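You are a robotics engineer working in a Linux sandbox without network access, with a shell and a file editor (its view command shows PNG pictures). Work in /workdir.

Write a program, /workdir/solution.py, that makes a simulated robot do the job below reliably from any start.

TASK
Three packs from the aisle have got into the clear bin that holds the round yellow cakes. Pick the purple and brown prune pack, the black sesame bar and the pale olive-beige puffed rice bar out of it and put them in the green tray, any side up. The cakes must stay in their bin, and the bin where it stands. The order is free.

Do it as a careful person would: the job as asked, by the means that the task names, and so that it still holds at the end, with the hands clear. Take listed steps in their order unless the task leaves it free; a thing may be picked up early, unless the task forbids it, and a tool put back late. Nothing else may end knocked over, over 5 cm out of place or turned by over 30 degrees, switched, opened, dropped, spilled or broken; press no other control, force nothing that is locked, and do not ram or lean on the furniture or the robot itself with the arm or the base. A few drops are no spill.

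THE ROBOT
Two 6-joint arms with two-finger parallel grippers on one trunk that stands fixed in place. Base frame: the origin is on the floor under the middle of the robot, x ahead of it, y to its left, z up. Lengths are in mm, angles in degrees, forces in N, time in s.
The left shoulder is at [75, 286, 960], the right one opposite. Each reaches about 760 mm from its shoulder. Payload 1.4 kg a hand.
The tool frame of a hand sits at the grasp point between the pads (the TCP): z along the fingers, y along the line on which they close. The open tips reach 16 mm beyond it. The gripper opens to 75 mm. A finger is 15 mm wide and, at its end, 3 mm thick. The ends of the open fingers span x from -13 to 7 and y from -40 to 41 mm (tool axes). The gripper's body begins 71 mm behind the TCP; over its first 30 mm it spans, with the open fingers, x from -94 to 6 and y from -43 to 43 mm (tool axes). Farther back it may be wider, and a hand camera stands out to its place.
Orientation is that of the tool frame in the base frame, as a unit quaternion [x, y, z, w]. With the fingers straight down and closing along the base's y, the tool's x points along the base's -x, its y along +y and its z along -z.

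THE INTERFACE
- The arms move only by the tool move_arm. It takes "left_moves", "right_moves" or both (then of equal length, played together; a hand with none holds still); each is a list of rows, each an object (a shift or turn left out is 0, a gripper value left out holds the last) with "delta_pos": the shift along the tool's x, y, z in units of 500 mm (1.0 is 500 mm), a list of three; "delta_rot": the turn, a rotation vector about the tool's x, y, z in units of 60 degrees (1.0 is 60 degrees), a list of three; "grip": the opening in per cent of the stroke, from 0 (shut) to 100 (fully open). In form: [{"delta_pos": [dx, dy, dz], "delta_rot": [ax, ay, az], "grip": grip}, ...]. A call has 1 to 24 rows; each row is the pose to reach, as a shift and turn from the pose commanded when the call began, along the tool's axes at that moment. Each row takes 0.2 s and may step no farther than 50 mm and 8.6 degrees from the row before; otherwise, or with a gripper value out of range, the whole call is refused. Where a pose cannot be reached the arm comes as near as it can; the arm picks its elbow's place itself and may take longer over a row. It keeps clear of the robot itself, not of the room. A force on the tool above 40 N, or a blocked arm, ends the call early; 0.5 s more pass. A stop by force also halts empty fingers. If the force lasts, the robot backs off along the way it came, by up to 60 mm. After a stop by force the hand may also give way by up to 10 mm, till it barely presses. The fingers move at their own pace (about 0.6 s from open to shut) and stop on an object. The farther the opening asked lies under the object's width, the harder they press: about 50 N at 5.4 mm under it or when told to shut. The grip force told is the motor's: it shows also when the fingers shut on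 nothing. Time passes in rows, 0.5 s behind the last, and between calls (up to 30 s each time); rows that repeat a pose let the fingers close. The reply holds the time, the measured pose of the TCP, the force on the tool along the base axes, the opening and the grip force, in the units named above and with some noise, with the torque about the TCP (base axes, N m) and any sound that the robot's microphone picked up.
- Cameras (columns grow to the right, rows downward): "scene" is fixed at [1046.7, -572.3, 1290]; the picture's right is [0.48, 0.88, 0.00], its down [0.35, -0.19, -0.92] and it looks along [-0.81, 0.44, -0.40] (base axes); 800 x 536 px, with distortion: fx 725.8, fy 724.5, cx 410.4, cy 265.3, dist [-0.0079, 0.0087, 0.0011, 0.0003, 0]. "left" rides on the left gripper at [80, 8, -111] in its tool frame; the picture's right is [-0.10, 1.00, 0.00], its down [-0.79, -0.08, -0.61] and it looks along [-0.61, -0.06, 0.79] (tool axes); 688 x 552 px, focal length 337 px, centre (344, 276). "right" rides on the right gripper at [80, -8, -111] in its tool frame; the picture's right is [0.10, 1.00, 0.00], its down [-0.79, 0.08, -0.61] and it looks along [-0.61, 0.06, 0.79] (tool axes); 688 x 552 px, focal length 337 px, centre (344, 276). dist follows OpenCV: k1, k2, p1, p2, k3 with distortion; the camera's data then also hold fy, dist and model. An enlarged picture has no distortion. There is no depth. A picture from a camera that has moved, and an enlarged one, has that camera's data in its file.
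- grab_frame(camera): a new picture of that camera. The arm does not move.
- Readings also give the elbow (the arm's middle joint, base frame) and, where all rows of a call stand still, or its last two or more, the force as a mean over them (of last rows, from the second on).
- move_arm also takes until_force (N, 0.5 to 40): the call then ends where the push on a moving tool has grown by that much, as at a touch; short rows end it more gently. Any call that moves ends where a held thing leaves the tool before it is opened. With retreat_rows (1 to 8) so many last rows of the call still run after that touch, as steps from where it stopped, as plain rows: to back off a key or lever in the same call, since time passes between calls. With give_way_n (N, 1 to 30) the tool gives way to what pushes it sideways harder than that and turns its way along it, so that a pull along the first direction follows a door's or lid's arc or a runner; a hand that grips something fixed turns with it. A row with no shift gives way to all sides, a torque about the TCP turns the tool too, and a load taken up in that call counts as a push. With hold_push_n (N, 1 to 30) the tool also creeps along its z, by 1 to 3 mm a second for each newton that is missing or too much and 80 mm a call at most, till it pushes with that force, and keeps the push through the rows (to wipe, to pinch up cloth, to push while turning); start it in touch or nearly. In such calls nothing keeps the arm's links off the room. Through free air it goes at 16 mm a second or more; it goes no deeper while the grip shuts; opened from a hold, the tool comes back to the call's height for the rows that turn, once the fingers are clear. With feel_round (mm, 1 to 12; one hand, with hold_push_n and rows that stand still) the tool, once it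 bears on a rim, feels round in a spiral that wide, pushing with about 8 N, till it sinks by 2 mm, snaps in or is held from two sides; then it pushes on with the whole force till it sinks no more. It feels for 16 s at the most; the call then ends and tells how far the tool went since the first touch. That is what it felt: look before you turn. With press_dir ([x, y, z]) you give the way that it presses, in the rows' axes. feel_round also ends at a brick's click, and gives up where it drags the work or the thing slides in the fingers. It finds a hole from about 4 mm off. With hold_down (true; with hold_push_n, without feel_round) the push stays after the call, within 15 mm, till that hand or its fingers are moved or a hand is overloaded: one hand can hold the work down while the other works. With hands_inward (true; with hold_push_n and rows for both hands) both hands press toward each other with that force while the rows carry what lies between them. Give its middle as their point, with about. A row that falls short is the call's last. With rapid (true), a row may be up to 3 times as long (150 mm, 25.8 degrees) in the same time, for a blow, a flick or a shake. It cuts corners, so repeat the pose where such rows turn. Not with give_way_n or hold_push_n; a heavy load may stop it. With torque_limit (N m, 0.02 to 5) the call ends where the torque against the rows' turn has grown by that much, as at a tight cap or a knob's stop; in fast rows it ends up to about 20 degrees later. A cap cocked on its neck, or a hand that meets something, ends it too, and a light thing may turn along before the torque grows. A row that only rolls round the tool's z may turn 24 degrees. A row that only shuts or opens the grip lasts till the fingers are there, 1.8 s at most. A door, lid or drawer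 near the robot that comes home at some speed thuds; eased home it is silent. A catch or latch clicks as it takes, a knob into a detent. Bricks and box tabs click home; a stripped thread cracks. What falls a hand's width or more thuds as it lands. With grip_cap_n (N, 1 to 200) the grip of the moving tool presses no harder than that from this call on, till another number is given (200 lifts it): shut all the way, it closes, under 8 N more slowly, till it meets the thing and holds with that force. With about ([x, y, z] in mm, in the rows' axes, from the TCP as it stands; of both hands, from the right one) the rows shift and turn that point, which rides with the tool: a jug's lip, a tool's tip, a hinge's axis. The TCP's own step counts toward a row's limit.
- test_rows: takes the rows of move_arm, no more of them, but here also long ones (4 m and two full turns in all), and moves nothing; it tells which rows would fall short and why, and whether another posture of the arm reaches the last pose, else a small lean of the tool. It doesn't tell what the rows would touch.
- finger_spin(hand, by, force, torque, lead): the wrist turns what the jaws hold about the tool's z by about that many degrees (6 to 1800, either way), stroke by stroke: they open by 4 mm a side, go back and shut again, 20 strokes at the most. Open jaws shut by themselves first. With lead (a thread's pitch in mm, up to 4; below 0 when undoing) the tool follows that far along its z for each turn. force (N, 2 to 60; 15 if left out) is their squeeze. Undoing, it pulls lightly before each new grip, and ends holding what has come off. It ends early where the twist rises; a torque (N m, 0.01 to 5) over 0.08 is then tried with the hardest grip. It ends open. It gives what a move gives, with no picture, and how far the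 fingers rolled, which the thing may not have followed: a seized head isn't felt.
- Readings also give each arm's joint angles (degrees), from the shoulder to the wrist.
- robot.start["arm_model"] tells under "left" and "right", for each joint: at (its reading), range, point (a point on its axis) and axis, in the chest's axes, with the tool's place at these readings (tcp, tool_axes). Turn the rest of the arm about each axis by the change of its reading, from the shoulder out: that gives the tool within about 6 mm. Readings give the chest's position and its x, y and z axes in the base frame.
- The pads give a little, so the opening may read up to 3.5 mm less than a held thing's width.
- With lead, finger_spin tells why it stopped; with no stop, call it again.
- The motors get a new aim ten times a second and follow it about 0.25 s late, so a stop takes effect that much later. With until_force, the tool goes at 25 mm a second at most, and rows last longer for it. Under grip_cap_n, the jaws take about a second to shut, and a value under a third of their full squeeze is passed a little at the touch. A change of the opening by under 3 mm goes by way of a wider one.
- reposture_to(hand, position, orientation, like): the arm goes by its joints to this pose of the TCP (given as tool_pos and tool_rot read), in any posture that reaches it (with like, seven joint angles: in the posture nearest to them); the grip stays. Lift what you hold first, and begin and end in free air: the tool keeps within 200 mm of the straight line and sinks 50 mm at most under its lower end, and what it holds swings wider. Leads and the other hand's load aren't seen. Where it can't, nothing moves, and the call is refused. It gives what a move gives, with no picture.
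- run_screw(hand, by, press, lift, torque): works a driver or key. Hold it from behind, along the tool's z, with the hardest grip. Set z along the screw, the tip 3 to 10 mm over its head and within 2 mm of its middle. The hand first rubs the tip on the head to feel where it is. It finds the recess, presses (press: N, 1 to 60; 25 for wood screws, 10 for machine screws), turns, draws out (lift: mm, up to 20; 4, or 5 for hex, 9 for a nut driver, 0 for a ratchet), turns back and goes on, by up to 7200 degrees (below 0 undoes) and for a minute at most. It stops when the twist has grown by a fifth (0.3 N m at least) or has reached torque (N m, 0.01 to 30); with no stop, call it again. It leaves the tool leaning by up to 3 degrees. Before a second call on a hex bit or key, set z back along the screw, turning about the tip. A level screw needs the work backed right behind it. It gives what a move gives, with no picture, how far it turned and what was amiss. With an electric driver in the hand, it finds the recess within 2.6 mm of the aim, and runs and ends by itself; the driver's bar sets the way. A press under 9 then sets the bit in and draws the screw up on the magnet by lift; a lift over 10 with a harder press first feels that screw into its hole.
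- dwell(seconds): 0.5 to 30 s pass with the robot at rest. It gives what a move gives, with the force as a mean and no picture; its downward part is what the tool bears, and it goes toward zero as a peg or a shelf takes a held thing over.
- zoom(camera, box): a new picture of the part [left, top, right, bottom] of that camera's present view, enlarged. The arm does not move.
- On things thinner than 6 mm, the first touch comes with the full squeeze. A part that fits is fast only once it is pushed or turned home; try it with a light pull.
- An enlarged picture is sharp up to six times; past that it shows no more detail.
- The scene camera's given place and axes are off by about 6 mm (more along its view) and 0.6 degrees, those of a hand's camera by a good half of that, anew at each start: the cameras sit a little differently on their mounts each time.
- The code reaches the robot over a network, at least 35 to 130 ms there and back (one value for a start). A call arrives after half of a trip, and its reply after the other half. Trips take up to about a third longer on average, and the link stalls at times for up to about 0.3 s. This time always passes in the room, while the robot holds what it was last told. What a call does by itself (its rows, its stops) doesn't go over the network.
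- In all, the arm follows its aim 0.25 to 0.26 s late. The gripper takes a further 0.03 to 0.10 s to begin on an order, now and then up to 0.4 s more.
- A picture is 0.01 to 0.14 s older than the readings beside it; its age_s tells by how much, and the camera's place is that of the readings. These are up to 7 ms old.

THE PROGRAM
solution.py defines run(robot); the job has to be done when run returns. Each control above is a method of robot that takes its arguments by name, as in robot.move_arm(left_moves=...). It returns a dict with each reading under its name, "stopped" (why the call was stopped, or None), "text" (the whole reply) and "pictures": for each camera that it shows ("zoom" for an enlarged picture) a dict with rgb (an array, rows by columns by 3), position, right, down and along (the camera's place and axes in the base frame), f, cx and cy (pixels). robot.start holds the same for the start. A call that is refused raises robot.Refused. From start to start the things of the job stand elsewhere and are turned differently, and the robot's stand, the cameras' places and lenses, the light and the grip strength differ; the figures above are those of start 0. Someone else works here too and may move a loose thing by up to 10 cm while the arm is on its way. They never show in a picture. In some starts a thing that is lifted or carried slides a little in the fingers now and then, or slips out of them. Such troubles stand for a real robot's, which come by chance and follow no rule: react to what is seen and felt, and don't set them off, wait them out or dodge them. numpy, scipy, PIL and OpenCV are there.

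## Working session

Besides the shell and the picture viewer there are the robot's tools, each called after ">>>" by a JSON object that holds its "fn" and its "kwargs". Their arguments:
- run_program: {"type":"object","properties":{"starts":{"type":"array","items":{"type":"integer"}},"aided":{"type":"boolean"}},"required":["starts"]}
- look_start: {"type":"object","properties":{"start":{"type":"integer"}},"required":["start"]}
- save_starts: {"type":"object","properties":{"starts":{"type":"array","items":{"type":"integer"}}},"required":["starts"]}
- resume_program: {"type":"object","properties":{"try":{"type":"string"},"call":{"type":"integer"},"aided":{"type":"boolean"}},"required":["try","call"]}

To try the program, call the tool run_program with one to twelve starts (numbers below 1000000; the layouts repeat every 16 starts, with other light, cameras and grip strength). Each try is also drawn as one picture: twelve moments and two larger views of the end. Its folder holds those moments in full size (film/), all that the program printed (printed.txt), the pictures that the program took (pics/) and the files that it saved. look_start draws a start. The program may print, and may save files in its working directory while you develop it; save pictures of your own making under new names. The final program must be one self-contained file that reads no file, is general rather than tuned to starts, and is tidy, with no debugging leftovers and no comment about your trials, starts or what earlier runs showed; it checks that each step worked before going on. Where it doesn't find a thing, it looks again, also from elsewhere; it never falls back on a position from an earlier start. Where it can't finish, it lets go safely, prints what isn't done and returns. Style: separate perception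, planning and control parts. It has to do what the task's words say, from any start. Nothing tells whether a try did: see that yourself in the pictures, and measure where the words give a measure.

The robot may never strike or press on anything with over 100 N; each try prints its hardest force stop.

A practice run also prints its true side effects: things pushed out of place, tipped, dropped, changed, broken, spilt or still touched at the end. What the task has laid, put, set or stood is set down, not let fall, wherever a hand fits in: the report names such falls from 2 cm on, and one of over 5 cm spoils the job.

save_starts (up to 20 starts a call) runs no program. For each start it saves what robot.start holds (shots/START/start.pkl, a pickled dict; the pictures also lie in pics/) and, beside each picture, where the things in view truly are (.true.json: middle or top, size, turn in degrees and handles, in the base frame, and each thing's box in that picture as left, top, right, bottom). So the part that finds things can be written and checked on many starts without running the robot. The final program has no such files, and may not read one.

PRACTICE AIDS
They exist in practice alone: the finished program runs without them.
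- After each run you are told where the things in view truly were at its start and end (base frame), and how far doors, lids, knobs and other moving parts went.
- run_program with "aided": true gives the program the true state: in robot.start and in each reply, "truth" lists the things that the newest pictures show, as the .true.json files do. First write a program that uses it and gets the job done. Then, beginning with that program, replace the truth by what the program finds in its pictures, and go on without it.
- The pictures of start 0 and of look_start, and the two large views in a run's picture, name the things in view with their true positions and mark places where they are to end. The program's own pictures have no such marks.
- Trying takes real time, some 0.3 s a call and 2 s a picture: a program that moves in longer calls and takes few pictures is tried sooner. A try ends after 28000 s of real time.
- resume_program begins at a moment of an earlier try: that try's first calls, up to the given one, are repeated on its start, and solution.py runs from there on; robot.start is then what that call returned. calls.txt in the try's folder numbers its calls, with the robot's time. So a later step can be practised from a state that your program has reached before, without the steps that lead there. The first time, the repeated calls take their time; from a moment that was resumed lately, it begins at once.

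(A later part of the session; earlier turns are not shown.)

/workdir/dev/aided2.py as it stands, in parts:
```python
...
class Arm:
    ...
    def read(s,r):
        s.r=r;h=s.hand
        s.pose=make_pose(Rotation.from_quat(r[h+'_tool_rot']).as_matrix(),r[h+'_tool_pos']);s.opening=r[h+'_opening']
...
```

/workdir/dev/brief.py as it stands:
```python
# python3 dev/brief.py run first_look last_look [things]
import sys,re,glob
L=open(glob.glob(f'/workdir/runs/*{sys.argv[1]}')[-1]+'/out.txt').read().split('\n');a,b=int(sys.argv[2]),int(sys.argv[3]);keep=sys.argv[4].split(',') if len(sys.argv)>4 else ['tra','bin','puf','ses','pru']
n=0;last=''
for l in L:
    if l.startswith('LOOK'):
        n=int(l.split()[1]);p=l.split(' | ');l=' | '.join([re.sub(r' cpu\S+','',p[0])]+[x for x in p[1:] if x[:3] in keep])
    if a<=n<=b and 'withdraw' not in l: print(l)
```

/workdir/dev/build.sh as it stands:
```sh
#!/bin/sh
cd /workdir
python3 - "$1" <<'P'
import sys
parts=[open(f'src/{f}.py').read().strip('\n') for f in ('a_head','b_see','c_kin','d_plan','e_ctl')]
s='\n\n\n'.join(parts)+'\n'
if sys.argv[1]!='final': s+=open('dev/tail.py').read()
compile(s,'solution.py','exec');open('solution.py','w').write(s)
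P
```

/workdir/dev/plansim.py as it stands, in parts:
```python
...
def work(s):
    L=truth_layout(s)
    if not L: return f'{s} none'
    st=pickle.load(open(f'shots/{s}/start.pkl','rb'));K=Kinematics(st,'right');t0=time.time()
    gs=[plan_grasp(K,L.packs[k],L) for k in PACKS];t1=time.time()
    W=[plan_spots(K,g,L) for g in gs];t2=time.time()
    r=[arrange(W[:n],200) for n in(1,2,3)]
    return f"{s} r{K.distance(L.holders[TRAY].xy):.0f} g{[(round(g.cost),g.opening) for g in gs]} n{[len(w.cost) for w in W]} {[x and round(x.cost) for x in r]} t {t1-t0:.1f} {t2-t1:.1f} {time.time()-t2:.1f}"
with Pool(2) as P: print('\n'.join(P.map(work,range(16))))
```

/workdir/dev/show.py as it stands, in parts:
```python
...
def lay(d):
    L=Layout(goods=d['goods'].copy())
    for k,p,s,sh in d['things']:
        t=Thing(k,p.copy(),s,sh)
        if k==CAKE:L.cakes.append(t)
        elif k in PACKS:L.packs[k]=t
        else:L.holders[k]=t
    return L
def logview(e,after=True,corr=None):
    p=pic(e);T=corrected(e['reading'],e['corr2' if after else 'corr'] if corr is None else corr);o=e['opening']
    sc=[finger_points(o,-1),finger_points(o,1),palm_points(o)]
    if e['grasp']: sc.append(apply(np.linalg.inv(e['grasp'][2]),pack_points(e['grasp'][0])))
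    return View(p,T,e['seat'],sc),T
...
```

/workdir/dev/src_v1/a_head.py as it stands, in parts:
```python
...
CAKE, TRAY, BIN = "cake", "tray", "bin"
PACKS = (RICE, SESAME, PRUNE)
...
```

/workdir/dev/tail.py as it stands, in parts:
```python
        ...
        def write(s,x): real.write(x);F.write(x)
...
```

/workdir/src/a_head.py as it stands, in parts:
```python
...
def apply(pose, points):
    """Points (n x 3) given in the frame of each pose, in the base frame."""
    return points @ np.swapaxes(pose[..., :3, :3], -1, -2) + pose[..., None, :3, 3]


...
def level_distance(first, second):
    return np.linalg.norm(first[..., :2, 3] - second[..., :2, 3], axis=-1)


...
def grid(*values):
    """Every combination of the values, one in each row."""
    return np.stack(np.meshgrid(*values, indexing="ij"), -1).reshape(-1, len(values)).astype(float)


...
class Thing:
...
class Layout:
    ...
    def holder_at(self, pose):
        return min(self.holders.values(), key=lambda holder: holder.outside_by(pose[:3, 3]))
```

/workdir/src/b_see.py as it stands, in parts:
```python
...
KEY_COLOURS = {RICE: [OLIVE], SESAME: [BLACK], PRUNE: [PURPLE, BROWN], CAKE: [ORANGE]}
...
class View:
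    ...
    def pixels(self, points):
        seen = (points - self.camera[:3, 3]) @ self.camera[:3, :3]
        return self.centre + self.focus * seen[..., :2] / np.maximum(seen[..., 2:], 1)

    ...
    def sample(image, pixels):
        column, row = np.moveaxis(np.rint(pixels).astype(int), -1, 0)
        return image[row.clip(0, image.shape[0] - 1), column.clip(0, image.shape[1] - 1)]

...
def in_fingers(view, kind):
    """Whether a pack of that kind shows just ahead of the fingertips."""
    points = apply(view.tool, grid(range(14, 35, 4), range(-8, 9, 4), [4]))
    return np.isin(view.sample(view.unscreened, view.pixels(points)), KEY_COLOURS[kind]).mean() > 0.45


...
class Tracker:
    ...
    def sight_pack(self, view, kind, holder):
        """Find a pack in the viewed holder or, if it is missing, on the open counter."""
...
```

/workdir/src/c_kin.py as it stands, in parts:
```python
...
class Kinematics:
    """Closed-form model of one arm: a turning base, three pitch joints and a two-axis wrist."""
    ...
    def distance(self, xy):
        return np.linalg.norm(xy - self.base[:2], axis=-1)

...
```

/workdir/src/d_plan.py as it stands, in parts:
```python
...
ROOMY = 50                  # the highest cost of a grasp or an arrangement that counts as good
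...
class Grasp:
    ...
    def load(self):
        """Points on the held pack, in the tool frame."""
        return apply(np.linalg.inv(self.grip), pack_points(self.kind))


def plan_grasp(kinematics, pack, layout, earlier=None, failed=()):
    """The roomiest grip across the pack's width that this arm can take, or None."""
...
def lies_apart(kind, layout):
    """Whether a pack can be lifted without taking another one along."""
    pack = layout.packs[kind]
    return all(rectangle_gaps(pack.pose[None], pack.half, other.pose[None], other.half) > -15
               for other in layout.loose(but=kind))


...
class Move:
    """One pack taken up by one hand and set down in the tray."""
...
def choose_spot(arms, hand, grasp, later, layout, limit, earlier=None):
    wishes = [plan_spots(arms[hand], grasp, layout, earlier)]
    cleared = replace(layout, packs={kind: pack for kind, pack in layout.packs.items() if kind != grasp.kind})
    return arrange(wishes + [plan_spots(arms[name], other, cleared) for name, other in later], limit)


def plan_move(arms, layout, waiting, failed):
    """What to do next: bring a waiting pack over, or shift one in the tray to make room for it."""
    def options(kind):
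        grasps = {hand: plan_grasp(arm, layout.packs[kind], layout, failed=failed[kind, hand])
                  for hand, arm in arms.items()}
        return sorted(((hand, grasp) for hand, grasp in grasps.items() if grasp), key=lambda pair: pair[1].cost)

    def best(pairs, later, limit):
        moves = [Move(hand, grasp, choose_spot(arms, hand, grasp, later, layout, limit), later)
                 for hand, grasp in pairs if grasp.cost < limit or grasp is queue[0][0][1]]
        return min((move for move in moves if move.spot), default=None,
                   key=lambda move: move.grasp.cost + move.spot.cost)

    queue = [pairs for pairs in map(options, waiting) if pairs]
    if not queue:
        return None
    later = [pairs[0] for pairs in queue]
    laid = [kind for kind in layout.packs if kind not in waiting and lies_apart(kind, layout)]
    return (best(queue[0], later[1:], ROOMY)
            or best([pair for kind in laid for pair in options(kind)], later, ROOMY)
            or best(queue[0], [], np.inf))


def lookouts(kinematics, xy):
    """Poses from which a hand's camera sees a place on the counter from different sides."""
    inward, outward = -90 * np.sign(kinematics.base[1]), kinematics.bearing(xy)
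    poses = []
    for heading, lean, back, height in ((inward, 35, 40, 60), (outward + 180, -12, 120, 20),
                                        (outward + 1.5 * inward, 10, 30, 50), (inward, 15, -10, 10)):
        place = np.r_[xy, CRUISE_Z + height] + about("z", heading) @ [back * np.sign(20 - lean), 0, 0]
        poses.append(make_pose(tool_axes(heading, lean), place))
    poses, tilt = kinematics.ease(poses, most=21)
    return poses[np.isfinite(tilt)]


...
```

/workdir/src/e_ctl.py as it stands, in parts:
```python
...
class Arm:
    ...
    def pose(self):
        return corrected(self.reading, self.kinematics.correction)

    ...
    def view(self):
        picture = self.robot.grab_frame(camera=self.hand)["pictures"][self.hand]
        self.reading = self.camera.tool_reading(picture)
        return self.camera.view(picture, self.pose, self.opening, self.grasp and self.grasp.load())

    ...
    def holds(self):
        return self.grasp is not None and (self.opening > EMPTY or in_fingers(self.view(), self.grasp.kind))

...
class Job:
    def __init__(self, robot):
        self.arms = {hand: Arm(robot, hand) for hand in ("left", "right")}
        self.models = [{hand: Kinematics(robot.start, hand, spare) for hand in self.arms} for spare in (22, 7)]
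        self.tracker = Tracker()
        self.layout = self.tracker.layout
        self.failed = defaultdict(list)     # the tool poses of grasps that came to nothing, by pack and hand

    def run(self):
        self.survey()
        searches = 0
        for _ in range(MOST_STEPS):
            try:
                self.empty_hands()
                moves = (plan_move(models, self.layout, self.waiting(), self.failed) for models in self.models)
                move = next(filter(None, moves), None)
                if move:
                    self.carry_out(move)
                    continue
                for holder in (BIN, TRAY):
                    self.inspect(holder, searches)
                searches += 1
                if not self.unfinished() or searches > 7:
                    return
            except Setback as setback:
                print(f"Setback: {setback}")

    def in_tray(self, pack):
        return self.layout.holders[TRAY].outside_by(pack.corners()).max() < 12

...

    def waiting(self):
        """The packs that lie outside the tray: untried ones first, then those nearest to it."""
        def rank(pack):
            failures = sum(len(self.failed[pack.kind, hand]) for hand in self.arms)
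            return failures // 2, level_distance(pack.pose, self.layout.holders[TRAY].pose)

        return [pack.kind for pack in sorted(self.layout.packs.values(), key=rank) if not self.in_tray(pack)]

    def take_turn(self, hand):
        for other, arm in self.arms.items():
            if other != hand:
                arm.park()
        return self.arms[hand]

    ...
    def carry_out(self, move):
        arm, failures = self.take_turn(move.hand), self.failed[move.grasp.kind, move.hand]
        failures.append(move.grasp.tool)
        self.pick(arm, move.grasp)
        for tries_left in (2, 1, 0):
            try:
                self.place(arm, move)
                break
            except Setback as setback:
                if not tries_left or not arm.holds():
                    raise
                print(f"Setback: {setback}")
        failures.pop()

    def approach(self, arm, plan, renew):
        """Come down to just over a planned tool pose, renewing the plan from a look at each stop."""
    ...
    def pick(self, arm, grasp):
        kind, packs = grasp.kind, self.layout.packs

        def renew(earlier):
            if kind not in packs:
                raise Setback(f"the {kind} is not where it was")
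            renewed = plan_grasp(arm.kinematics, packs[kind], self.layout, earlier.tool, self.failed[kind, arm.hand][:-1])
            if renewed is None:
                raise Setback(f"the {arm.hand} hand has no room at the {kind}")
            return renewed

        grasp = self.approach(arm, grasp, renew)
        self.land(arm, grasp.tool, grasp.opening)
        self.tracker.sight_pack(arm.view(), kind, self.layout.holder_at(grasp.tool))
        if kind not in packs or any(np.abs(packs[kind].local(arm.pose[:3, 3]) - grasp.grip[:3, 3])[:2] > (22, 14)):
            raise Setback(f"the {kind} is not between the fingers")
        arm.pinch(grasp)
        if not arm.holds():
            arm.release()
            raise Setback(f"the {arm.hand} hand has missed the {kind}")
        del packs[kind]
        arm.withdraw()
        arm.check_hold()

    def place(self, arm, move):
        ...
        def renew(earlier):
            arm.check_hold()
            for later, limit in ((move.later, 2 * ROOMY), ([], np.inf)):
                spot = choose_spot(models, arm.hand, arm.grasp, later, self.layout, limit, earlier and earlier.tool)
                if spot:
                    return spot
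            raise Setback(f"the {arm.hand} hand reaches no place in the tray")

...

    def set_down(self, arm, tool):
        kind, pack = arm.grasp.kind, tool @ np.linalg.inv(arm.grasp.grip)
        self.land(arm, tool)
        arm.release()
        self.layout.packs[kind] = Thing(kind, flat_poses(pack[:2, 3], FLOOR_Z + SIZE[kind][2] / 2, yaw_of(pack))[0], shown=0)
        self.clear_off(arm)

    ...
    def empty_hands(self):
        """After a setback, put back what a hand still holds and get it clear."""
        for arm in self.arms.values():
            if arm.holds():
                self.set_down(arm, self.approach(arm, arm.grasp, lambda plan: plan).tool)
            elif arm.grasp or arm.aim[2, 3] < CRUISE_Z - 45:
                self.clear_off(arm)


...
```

```bash
cd /workdir && python3 - <<'P'
s=open('src/e_ctl.py').read()
s=s.replace('''        del packs[kind]
''','''        del packs[kind]
        self.source = holder.kind, np.linalg.inv(holder.pose) @ grasp.tool
''')
s=s.replace('''        self.tracker.sight_pack(arm.view(), kind, self.layout.holder_at(grasp.tool))
''','''        holder = self.layout.holder_at(grasp.tool)
        self.tracker.sight_pack(arm.view(), kind, holder)
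''')
s=s.replace('''                self.set_down(arm, self.approach(arm, arm.grasp, lambda plan: plan).tool)
''','''                self.put_back(arm)
''')
s=s.replace('''    def set_down(self''','''    def put_back(self, arm):
        def renew(grasp):
            holder, tool = self.source
            return replace(grasp, tool=self.layout.holders[holder].pose @ tool)

        self.set_down(arm, self.approach(arm, renew(arm.grasp), renew).tool)

    def set_down(self''')
s=s.replace('''by pack and hand
''','''by pack and hand
        self.source = None                  # the holder that the held pack came from, and the tool's pose in it
''')
open('src/e_ctl.py','w').write(s)
s=open('dev/plansim.py').read()
a=s.index("    st=pickle.load");b=s.index("with Pool")
s=s[:a]+'''    st=pickle.load(open(f'shots/{s}/start.pkl','rb'));t0=time.time();from collections import defaultdict
    M=[{h:Kinematics(st,h,sp) for h in('left','right')} for sp in(int(sys.argv[1]),7)];out=[];tray=L.holders[TRAY]
    for _ in range(9):
        w=[p.kind for p in sorted(L.packs.values(),key=lambda p:level_distance(p.pose,tray.pose)) if not tray.holds(p)]
        m=next(filter(None,(plan_move(k,L,w,defaultdict(list)) for k in M)),None)
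        if not m:break
        out.append(f'{m.hand[0]}{"" if m.grasp.kind in w else "~"}{m.grasp.kind[:3]} {m.grasp.cost:.0f}/{m.spot.cost:.0f}+{len(m.later)}');L.packs[m.grasp.kind]=Thing(m.grasp.kind,m.spot.pack)
    return f"{s} r{M[0]['right'].distance(tray.xy):.0f} {' | '.join(out)} left {w} t {time.time()-t0:.0f}"
'''+s[b:]
open('dev/plansim.py','w').write(s)
P
export OMP_NUM_THREADS=1 OPENBLAS_NUM_THREADS=1; python3 dev/plansim.py 22
```

```text
0 r571 rpuf 13/13+2 | rses 5/23+1 | rpru 11/14+0 left [] t 8
1 r567 lpuf 37/5+2 | rses 6/5+1 | rpru 4/1+0 left [] t 10
2 r626 rpuf 13/4+0 | l~puf 5/36+2 | rses 5/36+1 | rpru 11/20+0 left [] t 12
3 r615 lpuf 29/40+2 | rses 6/40+1 | rpru 5/23+0 left [] t 8
4 r580 rpuf 13/38+2 | rses 6/45+1 | rpru 4/36+0 left [] t 10
5 r589 lpuf 29/27+2 | rses 6/27+1 | rpru 5/18+0 left [] t 9
6 r640 rses 7/12+0 | lpuf 39/0+0 | l~ses 12/18+1 | rpru 16/18+0 left [] t 16
7 r611 rses 5/5+0 | l~ses 2/19+2 | rpuf 13/26+1 | rpru 11/32+0 left [] t 16
8 r564 rpuf 13/23+2 | rses 5/28+1 | rpru 11/9+0 left [] t 8
9 r588 rpuf 13/34+2 | rses 5/20+1 | rpru 11/16+0 left [] t 9
10 r590 lpuf 39/47+2 | rses 7/46+1 | rpru 16/4+0 left [] t 11
11 r622 lpuf 31/19+2 | rses 6/36+1 | rpru 5/8+0 left [] t 13
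12 r622 rpuf 13/6+0 | l~puf 1/23+2 | rses 5/31+1 | rpru 11/29+0 left [] t 24
13 r637 rses 6/4+0 | l~ses 0/35+2 | lpuf 37/5+1 | rpru 4/5+0 left [] t 16
14 r587 rses 6/0+0 | l~ses 0/13+2 | rpuf 13/25+1 | rpru 4/29+0 left [] t 22
15 r588 lpuf 31/4+2 | rses 6/6+1 | rpru 5/6+0 left [] t 11
```

```bash
cd /workdir && dev/build.sh && python3 -m pyflakes solution.py 2>/dev/null | head
```

```text
(no output)
```

>>> {"fn": "run_program", "kwargs": {"starts": [2,22], "aided": true}}

```text
start 2: the program ran to its end; ended at 357 s after 189 calls; force stops 0; side effects: none; picture: runs/011_start2/film.png
truly, at the start (base frame, mm): prune pack middle [565.0, -210.0, 815.0], turned -90.0 degrees; returns tray middle [485.0, 160.0, 815.0], turned -94.0 degrees; sesame bar middle [569.0, -106.0, 814.0], turned -90.0 degrees; puffed rice bar middle [465.0, -115.0, 818.0], turned -90.0 degrees; egg cake pack middle [460.0, -220.0, 819.0], turned 0.0 degrees; egg yolk cake bin middle [549.0, -160.0, 862.0], turned -90.0 degrees
truly, at the end (base frame, mm): prune pack middle [463.0, 106.0, 816.0]; returns tray middle [479.0, 156.0, 815.0], turned -93.0 degrees; sesame bar middle [448.0, 203.0, 815.0]; puffed rice bar middle [531.0, 179.0, 816.0]; egg cake pack middle [460.0, -220.0, 819.0], turned 0.0 degrees; egg yolk cake bin middle [549.0, -160.0, 862.0], turned -90.0 degrees; matcha wafer pack middle [685.0, 381.0, 830.0], turned -89.0 degrees; bayberry sachet middle [690.0, -462.0, 849.0], turned 173.0 degrees; matcha wafer pack middle [706.0, 374.0, 869.0], turned -96.0 degrees; bayberry sachet middle [716.0, -351.0, 880.0], turned 61.0 degrees
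truly, parts that move: top left bench drawer slides from 0 (shut) to 400 (open) mm: 0 at the start, 0 to 0 on the way, 0 at the end
t=357 calls=189 looks=33

start 22: the program ran to its end; ended at 301 s after 157 calls; force stops 0; side effects: none; picture: runs/011_start22/film.png
truly, at the start (base frame, mm): prune pack middle [565.0, -160.0, 815.0], turned -90.0 degrees; returns tray middle [517.0, 148.0, 815.0], turned 103.0 degrees; sesame bar middle [569.0, -56.0, 814.0], turned -90.0 degrees; puffed rice bar middle [465.0, -65.0, 818.0], turned -90.0 degrees; egg cake pack middle [460.0, -170.0, 819.0], turned 0.0 degrees; egg yolk cake bin middle [549.0, -110.0, 862.0], turned -90.0 degrees
truly, at the end (base frame, mm): prune pack middle [547.0, 184.0, 818.0]; returns tray middle [515.0, 137.0, 815.0], turned 105.0 degrees; sesame bar middle [512.0, 102.0, 814.0]; puffed rice bar middle [494.0, 146.0, 818.0]; egg cake pack middle [460.0, -170.0, 819.0], turned 0.0 degrees; egg yolk cake bin middle [549.0, -110.0, 862.0], turned -90.0 degrees; bayberry sachet middle [690.0, -412.0, 849.0], turned 173.0 degrees; matcha wafer pack middle [685.0, 431.0, 830.0], turned -89.0 degrees; matcha wafer pack middle [706.0, 424.0, 869.0], turned -96.0 degrees; matcha wafer pack middle [690.0, 325.0, 831.0], turned -89.0 degrees
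truly, parts that move: top left bench drawer slides from 0 (shut) to 400 (open) mm: 0 at the start, 0 to 0 on the way, 0 at the end
t=300 calls=157 looks=30
```

```bash
cd /workdir; python3 dev/brief.py 011_start22 0 40 tra,puf,ses,pru | grep -vE "cruise|steer|in_fingers True" | sed -E 's/ s([0-9.]+)\/[0-9.]+//g' | cut -c1-200
```

```text
LOOK 0 #4 bin corr[-0 -0 17][0 -6 -0] | puf[474 -62]87 E[9 3]-3 | ses[579 -58]88 E[10 -2]-2 | pru[571 -156]-92 E[6 4]-2
LOOK 1 #9 tray corr[0 0 -0][3 -2 0] | tra[523 151]-76 E[6 3]1 | puf[474 -63]89 E[9 2]-1 | ses[578 -55]90 E[9 1]0 | pru[574 -153]-90 E[9 7]0
MOVE right sesame bar grasp 7 op 75.0 spot 9 [511 112] 0
LOOK 2 #14 bin corr[4 8 16][1 -6 3] | tra[523 151]-76 E[6 3]1 | puf[473 -62]90 E[8 3]0 | ses[579 -55]92 E[10 1]2 | pru[574 -153]-90 E[9 7]0
     plan [578 -48 827] head 94 lean 20 roll 7 cost 10 drift 14
LOOK 3 #17 bin corr[-1 8 12][2 -6 4] | tra[523 151]-76 E[6 3]1 | puf[473 -62]90 E[8 3]0 | ses[580 -52]90 E[11 4]0 | pru[577 -153]-90 E[12 7]-0
     plan [578 -57 827] head 93 lean 20 roll 7 cost 9 drift 6
LOOK 4 #19 bin corr[-1 10 11][0 -6 3] | tra[523 151]-76 E[6 3]1 | puf[474 -60]88 E[9 5]-2 | ses[579 -53]89 E[10 3]-1 | pru[577 -153]-90 E[12 7]-0
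     plan [578 -57 827] head 92 lean 20 roll 7 cost 9 drift 2
  #26 60s r touch_down [581 -59 830] lag [2 -2 4] 0.8deg op 74.6 goal [4 -1 3] 0.8deg read z 818.9
  #30 69s r pinch [580 -58 831] lag [1 -1 5] 0.6deg op 4.9
     in_fingers False 4.9
LOOK 5 #35 tray corr[-4 35 10][-2 -2 4] | tra[523 151]-76 E[6 3]1 | puf[473 -62]87 E[8 3]-3 | pru[575 -155]-90 E[12 8]-3
     plan [511 117 831] head -18 lean 26 roll -3 cost 7 drift 17
     in_fingers False 4.9
LOOK 6 #38 tray corr[-5 20 9][3 -2 4] | tra[523 151]-76 E[6 3]1 | puf[473 -62]87 E[8 3]-3 | pru[575 -155]-90 E[12 8]-3
     plan [509 117 834] head -21 lean 30 roll -10 cost 13 drift 9
     in_fingers False 5.0
LOOK 7 #40 tray corr[-3 17 7][3 -2 4] | tra[523 151]-76 E[6 3]1 | puf[473 -62]87 E[8 3]-3 | pru[575 -155]-90 E[12 8]-3
     plan [509 117 834] head -21 lean 30 roll -10 cost 9 drift 4
  #48 100s r touch_down [509 123 834] lag [0 5 5] 1.4deg op 5.0 goal [0 6 -0] 1.6deg read z 826.6
  #51 104s r release [508 120 838] lag [-1 2 -1] 0.3deg op 47.7
LOOK 8 #54 tray corr[-2 26 11][2 -1 3] | tra[523 151]-76 E[7 8]-0 | puf[473 -55]88 E[8 10]-2 | pru[575 -148]-90 E[12 15]-3 | ses[522 129]12 E[7 9]-0
MOVE right puffed rice bar grasp 18 op 75.0 spot 250 [494 180] 0
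LOOK 9 #58 bin corr[-3 17 9][1 -7 3] | tra[523 151]-76 E[7 8]-0 | puf[471 -60]91 E[6 5]1 | pru[571 -153]-87 E[8 10]-0 | ses[522 129]12 E[7 9]-0
     plan [472 -52 826] head 88 lean 20 roll -7 cost 24 drift 25
LOOK 10 #60 bin corr[-2 19 11][1 -7 3] | tra[523 151]-76 E[7 8]-0 | puf[470 -60]92 E[5 5]2 | pru[571 -153]-87 E[8 10]-0 | ses[522 129]12 E[7 9]-0
     plan [471 -51 826] head 89 lean 20 roll -7 cost 18 drift 10
LOOK 11 #63 bin corr[2 15 9][1 -6 3] | tra[523 151]-76 E[7 8]-0 | puf[472 -58]90 E[7 7]0 | pru[571 -153]-87 E[8 10]-0 | ses[522 129]12 E[7 9]-0
     plan [473 -50 826] head 88 lean 20 roll -7 cost 18 drift 4
LOOK 12 #65 bin corr[0 13 10][3 -7 3] | tra[523 151]-76 E[7 8]-0 | puf[499 -53]88 E[4 8]-2 | pru[571 -153]-87 E[8 10]-0 | ses[522 129]12 E[7 9]-0
     plan [499 -54 822] head 88 lean 20 roll 0 cost 17 drift 20
LOOK 13 #67 bin corr[-3 13 9][4 -8 3] | tra[523 151]-76 E[7 8]-0 | puf[498 -51]90 E[3 10]-0 | pru[571 -153]-87 E[8 10]-0 | ses[522 129]12 E[7 9]-0
     plan [498 -53 822] head 90 lean 20 roll 0 cost 5 drift 5
  #75 152s r touch_down [502 -51 825] lag [4 1 4] 1.3deg op 74.6 goal [4 2 3] 1.1deg read z 816.5
  #79 158s r pinch [500 -50 826] lag [2 1 5] 0.7deg op 28.8
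LOOK 14 #84 tray corr[-7 23 10][3 -3 3] | tra[523 151]-76 E[7 8]-0 | pru[571 -153]-87 E[8 10]-0 | ses[521 129]5 E[6 9]-7
     plan [499 161 830] head -25 lean 28 roll -18 cost 434 drift 22
LOOK 15 #86 tray corr[-11 22 6][4 -4 4] | tra[523 151]-76 E[7 8]-0 | pru[571 -153]-87 E[8 10]-0 | ses[521 129]5 E[6 9]-7
     plan [491 173 833] head -46 lean 23 roll -35 cost 340 drift 20
LOOK 16 #89 tray corr[-9 20 2][4 -5 3] | tra[523 151]-76 E[7 8]-0 | pru[571 -153]-87 E[8 10]-0 | ses[522 127]9 E[7 7]-3
     plan [491 173 833] head -46 lean 23 roll -35 cost 299 drift 2
LOOK 17 #91 tray corr[-6 23 9][3 -3 3] | tra[523 151]-76 E[7 8]-0 | pru[571 -153]-87 E[8 10]-0 | ses[522 131]8 E[7 11]-4
     plan [499 161 830] head -25 lean 28 roll -18 cost 495 drift 20
LOOK 18 #93 tray corr[-5 23 10][4 -2 3] | tra[523 151]-76 E[7 8]-0 | pru[571 -153]-87 E[8 10]-0 | ses[522 131]8 E[7 11]-4
     plan [499 161 830] head -25 lean 28 roll -18 cost 481 drift 2
  #99 194s r touch_down [499 163 839] lag [-0 4 4] 1.2deg op 21.7 goal [1 3 9] 0.7deg read z 829.7
  #102 198s r release [498 161 844] lag [-1 2 -3] 0.3deg op 53.4
LOOK 19 #105 tray corr[-3 30 10][3 -2 2] | tra[523 151]-76 E[8 14]-1 | pru[571 -153]-87 E[8 10]-0 | ses[522 124]11 E[8 11]0 | puf[505 175]168 E[10 16]1
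MOVE right prune pack grasp 20 op 75.0 spot 443 [526 195] 0
LOOK 20 #107 bin corr[2 15 11][3 -5 4] | tra[523 151]-76 E[8 14]-1 | pru[572 -150]-87 E[9 13]0 | ses[522 124]11 E[8 11]0 | puf[505 175]168 E[10 16]1
     plan [569 -160 828] head -89 lean 9 roll -13 cost 25 drift 16
LOOK 21 #110 bin corr[-2 16 1][5 -6 4] | tra[523 151]-76 E[8 14]-1 | pru[569 -144]-87 E[6 19]0 | ses[522 124]11 E[8 11]0 | puf[505 175]168 E[10 16]1
     plan [565 -155 830] head -88 lean 5 roll -15 cost 34 drift 4
LOOK 22 #112 bin corr[-2 17 5][2 -6 3] | tra[523 151]-76 E[8 14]-1 | pru[569 -144]-87 E[6 19]-0 | ses[522 124]11 E[8 11]0 | puf[505 175]168 E[10 16]1
     plan [566 -155 829] head -89 lean 5 roll -13 cost 27 drift 4
  #119 225s r touch_down [568 -153 833] lag [2 2 4] 1.2deg op 74.5 goal [2 2 3] 2.3deg read z 827.5
  #122 231s r pinch [568 -155 833] lag [2 0 4] 0.5deg op 8.0
LOOK 23 #126 tray corr[-1 18 8][4 -4 2] | tra[523 151]-76 E[8 14]-1 | ses[519 122]-2 E[5 9]-13 | puf[516 176]164 E[21 17]-3
     plan [536 184 840] head -22 lean 16 roll -35 cost 484 drift 163
LOOK 24 #129 tray corr[6 33 20][2 -1 2] | tra[523 151]-76 E[8 14]-1 | ses[522 126]7 E[8 13]-4 | puf[505 174]168 E[10 15]1
     plan [545 188 838] head -21 lean 14 roll -30 cost 312 drift 17
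LOOK 25 #132 tray corr[1 29 16][3 -3 3] | tra[523 151]-76 E[8 14]-1 | ses[522 124]12 E[8 11]1 | puf[505 174]168 E[10 15]1
     plan [544 187 839] head -21 lean 15 roll -33 cost 322 drift 2
LOOK 26 #134 tray corr[-0 26 17][3 -2 3] | tra[523 151]-76 E[8 14]-1 | ses[523 122]11 E[9 9]0 | puf[505 174]168 E[10 15]1
     plan [544 186 840] head -22 lean 15 roll -34 cost 326 drift 4
  #142 267s r touch_down [546 190 839] lag [2 3 3] 1.3deg op 3.2 goal [3 4 -0] 1.2deg read z 822.3
  #145 270s r release [546 189 854] lag [2 3 -2] 0.9deg op 51.8
LOOK 27 #148 tray corr[-3 28 17][3 -4 2] | tra[523 151]-76 E[8 14]-1 | ses[518 115]0 E[6 13]-1 | puf[505 174]168 E[11 28]-3 | pru[551 205]-24 E[4 21]1
LOOK 28 #151 bin corr[0 -0 14][2 -5 0] | tra[523 151]-76 E[8 14]-1 | ses[518 115]0 E[6 13]-1 | puf[505 174]168 E[11 28]-3 | pru[551 205]-24 E[4 21]1
LOOK 29 #155 tray corr[1 6 1][4 -2 -2] | tra[523 151]-76 E[8 14]-1 | ses[518 111]0 E[6 9]-1 | puf[503 157]-10 E[9 11]-1 | pru[555 202]-28 E[8 18]-3
t=300 calls=157 looks=30
```

View /workdir/runs/011_start22/film.png

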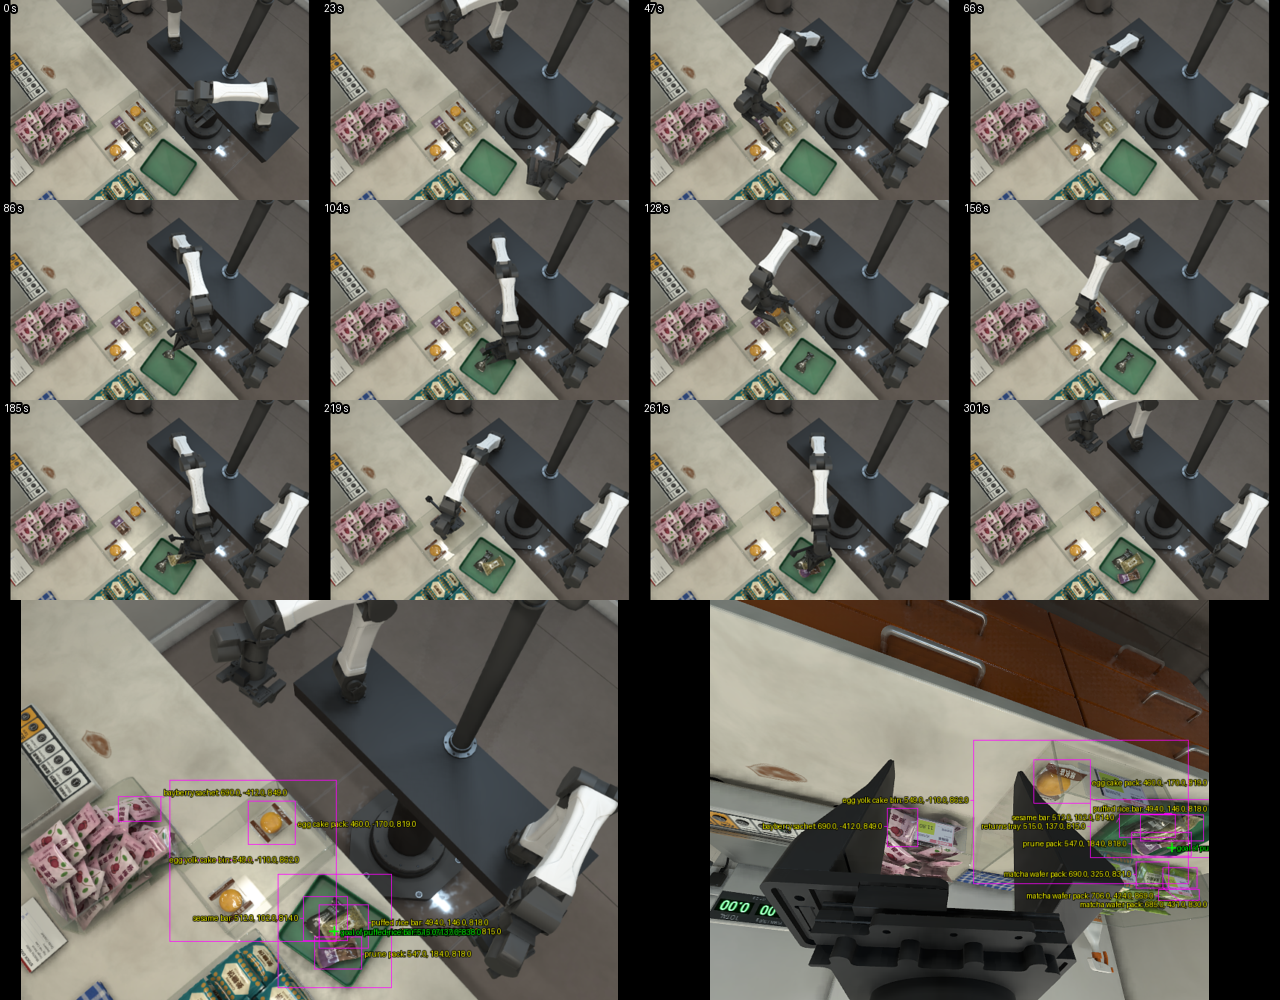

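```bash
cd /workdir && cat > dev/t3.py <<'P'
__name__='x';exec(open('dev/show.py').read())
from collections import defaultdict
LOG,st=load(sys.argv[1]);L=lay(LOG[int(sys.argv[2])]['after']);tray=L.holders[TRAY]
for sp in (22,7):
    A={h:Kinematics(st,h,sp) for h in('left','right')}
    G={(k,h):plan_grasp(A[h],L.packs[k],L) for k in L.packs for h in A}
    print(sp,{k[0][:3]+k[1][0]:g and round(g.cost) for k,g in G.items()})
    w=[k for k in L.packs if not tray.holds(L.packs[k])];later=[('right',G[k,'right']) for k in w]
    for (k,h),g in G.items():
        if g:
            print(k,h,[(lambda s:s and round(s.cost))(choose_spot(A,h,g,[x for x in later if x[1].kind!=k][:n],L,600)) for n in(0,1,2)])
P
export OMP_NUM_THREADS=1 OPENBLAS_NUM_THREADS=1; python3 dev/t3.py 011_start22 8; python3 dev/show.py 011_start22 5,18,26 4 400 c; grep -E "MOVE|Setback|in_fingers F" runs/011_start2/out.txt
```

```text
22 {'pufl': None, 'pufr': 18, 'prul': None, 'prur': 22, 'sesl': 6, 'sesr': 18}
puffed rice bar right [250, 557, 557]
prune pack right [89, 557, 557]
sesame bar left [0, 20, 85]
sesame bar right [0, 22, 105]
7 {'pufl': 38, 'pufr': 18, 'prul': None, 'prur': 15, 'sesl': 5, 'sesr': 16}
puffed rice bar left [0, 172, 172]
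puffed rice bar right [159, 344, 344]
prune pack right [85, 344, 344]
sesame bar left [0, 9, 63]
sesame bar right [0, 18, 66]
MOVE right puffed rice bar grasp 17 op 67 spot 0 [460 114] 0
MOVE left puffed rice bar grasp 2 op 75.0 spot 35 [535 186] 2
MOVE right sesame bar grasp 5 op 75.0 spot 35 [452 192] 1
     in_fingers False 6.1
     in_fingers False 6.1
     in_fingers False 6.4
MOVE right prune pack grasp 12 op 75.0 spot 4 [460 107] 0
```

View /workdir/pics/m.jpg

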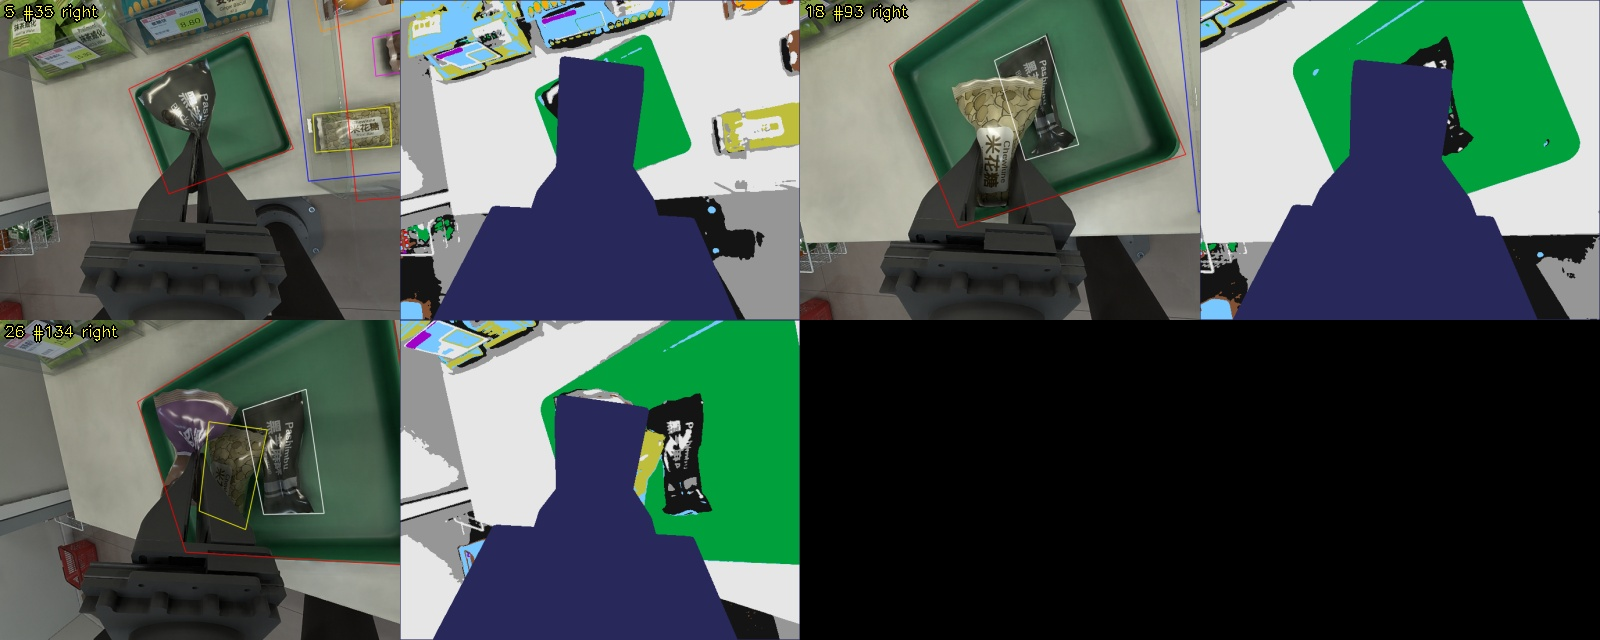

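```bash
cd /workdir && python3 - <<'P'
s=open('src/d_plan.py').read()
a=s.index('def plan_move(');b=s.index('def lookouts')
s=s[:a]+'''def plan_move(arms, layout, waiting, movable, failed):
    """What to do next: bring a waiting pack over, or shift a movable one in the tray to make room for it."""
    def options(kind):
        grasps = {hand: plan_grasp(arm, layout.packs[kind], layout, failed=failed[kind, hand])
                  for hand, arm in arms.items()}
        return sorted(((hand, grasp) for hand, grasp in grasps.items() if grasp), key=lambda pair: pair[1].cost)

    def best(pairs, later, limit):
        moves = [Move(hand, grasp, choose_spot(arms, hand, grasp, later, layout, limit), later)
                 for hand, grasp in pairs]
        return min((move for move in moves if move.spot), default=None,
                   key=lambda move: move.grasp.cost + move.spot.cost)

    queue = [pairs for pairs in map(options, waiting) if pairs]
    if not queue:
        return None
    first, *later = (pairs[0] for pairs in queue)
    fetches = [pair for pair in queue[0] if pair is first or pair[1].cost < ROOMY]
    direct = best(fetches, later, 2 * ROOMY if movable else ROOMY)
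    if direct and direct.spot.cost < ROOMY:
        return direct
    shifts = [pair for kind in movable if lies_apart(kind, layout) for pair in options(kind) if pair[1].cost < ROOMY]
    nearest = min(arms, key=lambda hand: arms[hand].distance(layout.holders[TRAY].xy))
    return (best(shifts, [first, *later], direct.spot.cost - 30 if direct else 2 * ROOMY) or direct
            or best(fetches, [], ROOMY)
            or best(shifts, [first, *((nearest, grasp) for _, grasp in later)], 2 * ROOMY)
            or best(fetches, [], np.inf))


'''+s[b:]
open('src/d_plan.py','w').write(s)
s=open('src/e_ctl.py').read()
s=s.replace('''                moves = (plan_move(models, self.layout, self.waiting(), self.failed) for models in self.models)
                move = next(filter(None, moves), None)
''','''                move = self.next_move()
''')
a=s.index('    def waiting(self)');b=s.index('    def take_turn')
s=s[:a]+'''    def next_move(self):
        """Packs that have given no trouble come first, and of those the nearest to the tray."""
        def rank(pack):
            failures = sum(len(self.failed[pack.kind, hand]) for hand in self.arms)
            return failures // 2, level_distance(pack.pose, self.layout.holders[TRAY].pose)

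        waiting = [pack.kind for pack in sorted(self.layout.packs.values(), key=rank) if not self.in_tray(pack)]
        movable = [kind for kind in self.layout.packs if kind not in waiting and self.handled.count(kind) < 3]
        moves = (plan_move(models, self.layout, waiting, movable, self.failed) for models in self.models)
        return next(filter(None, moves), None)

'''+s[b:]
s=s.replace('''        failures.pop()
''','''        failures.pop()
        self.handled.append(move.grasp.kind)
''')
s=s.replace('''        self.source = None ''','''        self.handled = []                   # the packs set down so far, each as often as it was
        self.source = None ''')
s=s.replace("(move.later, 2 * ROOMY)","(move.later, 3 * ROOMY)")
open('src/e_ctl.py','w').write(s)
s=open('dev/plansim.py').read()
s=s.replace("plan_move(k,L,w,defaultdict(list))","plan_move(k,L,w,[x for x in L.packs if x not in w],defaultdict(list))")
s=s.replace("    st=pickle.load","    if len(sys.argv)>2: L.holders[TRAY].pose[:2,3]+=eval(sys.argv[2])\n    st=pickle.load")
open('dev/plansim.py','w').write(s)
P
cat > dev/t4.py <<'P'
__name__='x';exec(open('dev/show.py').read())
R={}
for d in sys.argv[1].split(','):
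    for e in load(d)[0]:
        if e['reading'][2,3]<960 and not e['grasp']:continue
        v,T=logview(e)
        for k in PACKS:
            if e['grasp'] and e['grasp'][0]!=k:continue
            c=v.sample(v.unscreened,v.pixels(apply(T,grid(range(14,39,3),range(-14,15,2),[4]))))
            R.setdefault((k,bool(e['grasp'])),[]).append(np.isin(c,KEY_COLOURS[k]).mean())
for k,v in R.items():print(k,len(v),np.percentile(v,[0,5,50,80,95,100]))
P
export OMP_NUM_THREADS=1 OPENBLAS_NUM_THREADS=1; python3 dev/t4.py 009_start0,009_start3,010_start1,010_start12,010_start6,011_start2,011_start22; python3 dev/plansim.py 22 10,15
```

```text
('puffed rice bar', False) 97 [0.   0.   0.   0.2  0.42 0.5 ]
('sesame bar', False) 97 [0.   0.   0.01 0.15 0.32 0.76]
('prune pack', False) 97 [0.   0.   0.   0.15 0.29 0.36]
('puffed rice bar', True) 29 [0.61 0.64 0.76 0.86 0.98 0.98]
('sesame bar', True) 30 [0.24 0.25 0.49 0.62 0.92 0.93]
('prune pack', True) 23 [0.56 0.57 0.72 0.76 0.79 0.84]
0 r589 rpuf 13/17+2 | rses 5/27+1 | rpru 11/18+0 left [] t 9
1 r585 lpuf 37/14+2 | rses 6/13+1 | rpru 4/9+0 left [] t 11
2 r644 rses 5/7+0 | l~ses 5/56+2 | rpuf 13/45+1 | rpru 11/25+0 left [] t 13
3 r633 rpuf 13/13+0 | l~puf 0/62+2 | rses 6/65+1 | rpru 5/35+0 left [] t 19
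4 r598 lpuf 37/22+2 | rses 6/16+1 | rpru 4/10+0 left [] t 10
5 r607 lpuf 29/35+2 | rses 6/35+1 | rpru 5/22+0 left [] t 9
6 r658 rses 7/17+0 | lpuf 39/96+1 | l~ses 5/14+1 | rpru 16/6+0 left [] t 15
7 r629 rses 5/9+0 | l~ses 2/33+2 | rpuf 13/38+1 | rpru 11/48+0 left [] t 14
8 r582 rpuf 13/31+2 | rses 5/36+1 | rpru 11/23+0 left [] t 8
9 r605 rpuf 13/44+2 | rses 5/39+1 | rpru 11/19+0 left [] t 8
10 r608 rpuf 13/1+0 | l~puf 3/61+2 | rses 7/42+1 | rpru 16/37+0 left [] t 17
11 r640 rses 6/6+0 | l~ses 0/40+2 | lpuf 31/10+1 | rpru 5/10+0 left [] t 16
12 r640 rpuf 13/11+0 | l~puf 1/33+2 | l~puf 7/33+2 | l~puf 7/33+2 | l~puf 7/33+2 | l~puf 7/33+2 | l~puf 7/33+2 | l~puf 7/33+2 | l~puf 7/33+2 left ['sesame bar', 'prune pack'] t 52
13 r655 rses 6/11+0 | lpuf 37/68+1 | l~ses 8/14+1 | rpru 4/14+0 left [] t 15
14 r605 rses 6/4+0 | l~ses 0/24+2 | lpuf 37/6+1 | rpru 4/6+0 left [] t 18
15 r605 rses 6/0+0 | lpuf 31/23+1 | rpru 5/23+0 left [] t 9
```

```bash
cd /workdir && python3 - <<'P'
s=open('src/e_ctl.py').read()
s=s.replace('''        movable = [kind for kind in self.layout.packs if kind not in waiting and self.handled.count(kind) < 3]
''','''        movable = [kind for kind in self.layout.packs if kind not in waiting
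                   and self.handled.count(kind) < 3 and self.handled[-2:] != [kind, kind]]
''')
open('src/e_ctl.py','w').write(s)
s=open('src/b_see.py').read()
s=s.replace("grid(range(14, 35, 4), range(-8, 9, 4), [4])","grid(range(14, 39, 3), range(-14, 15, 2), [4])").replace("KEY_COLOURS[kind]).mean() > 0.45","KEY_COLOURS[kind]).mean() > 0.2")
open('src/b_see.py','w').write(s)
P
dev/build.sh
```

```text
(no output)
```

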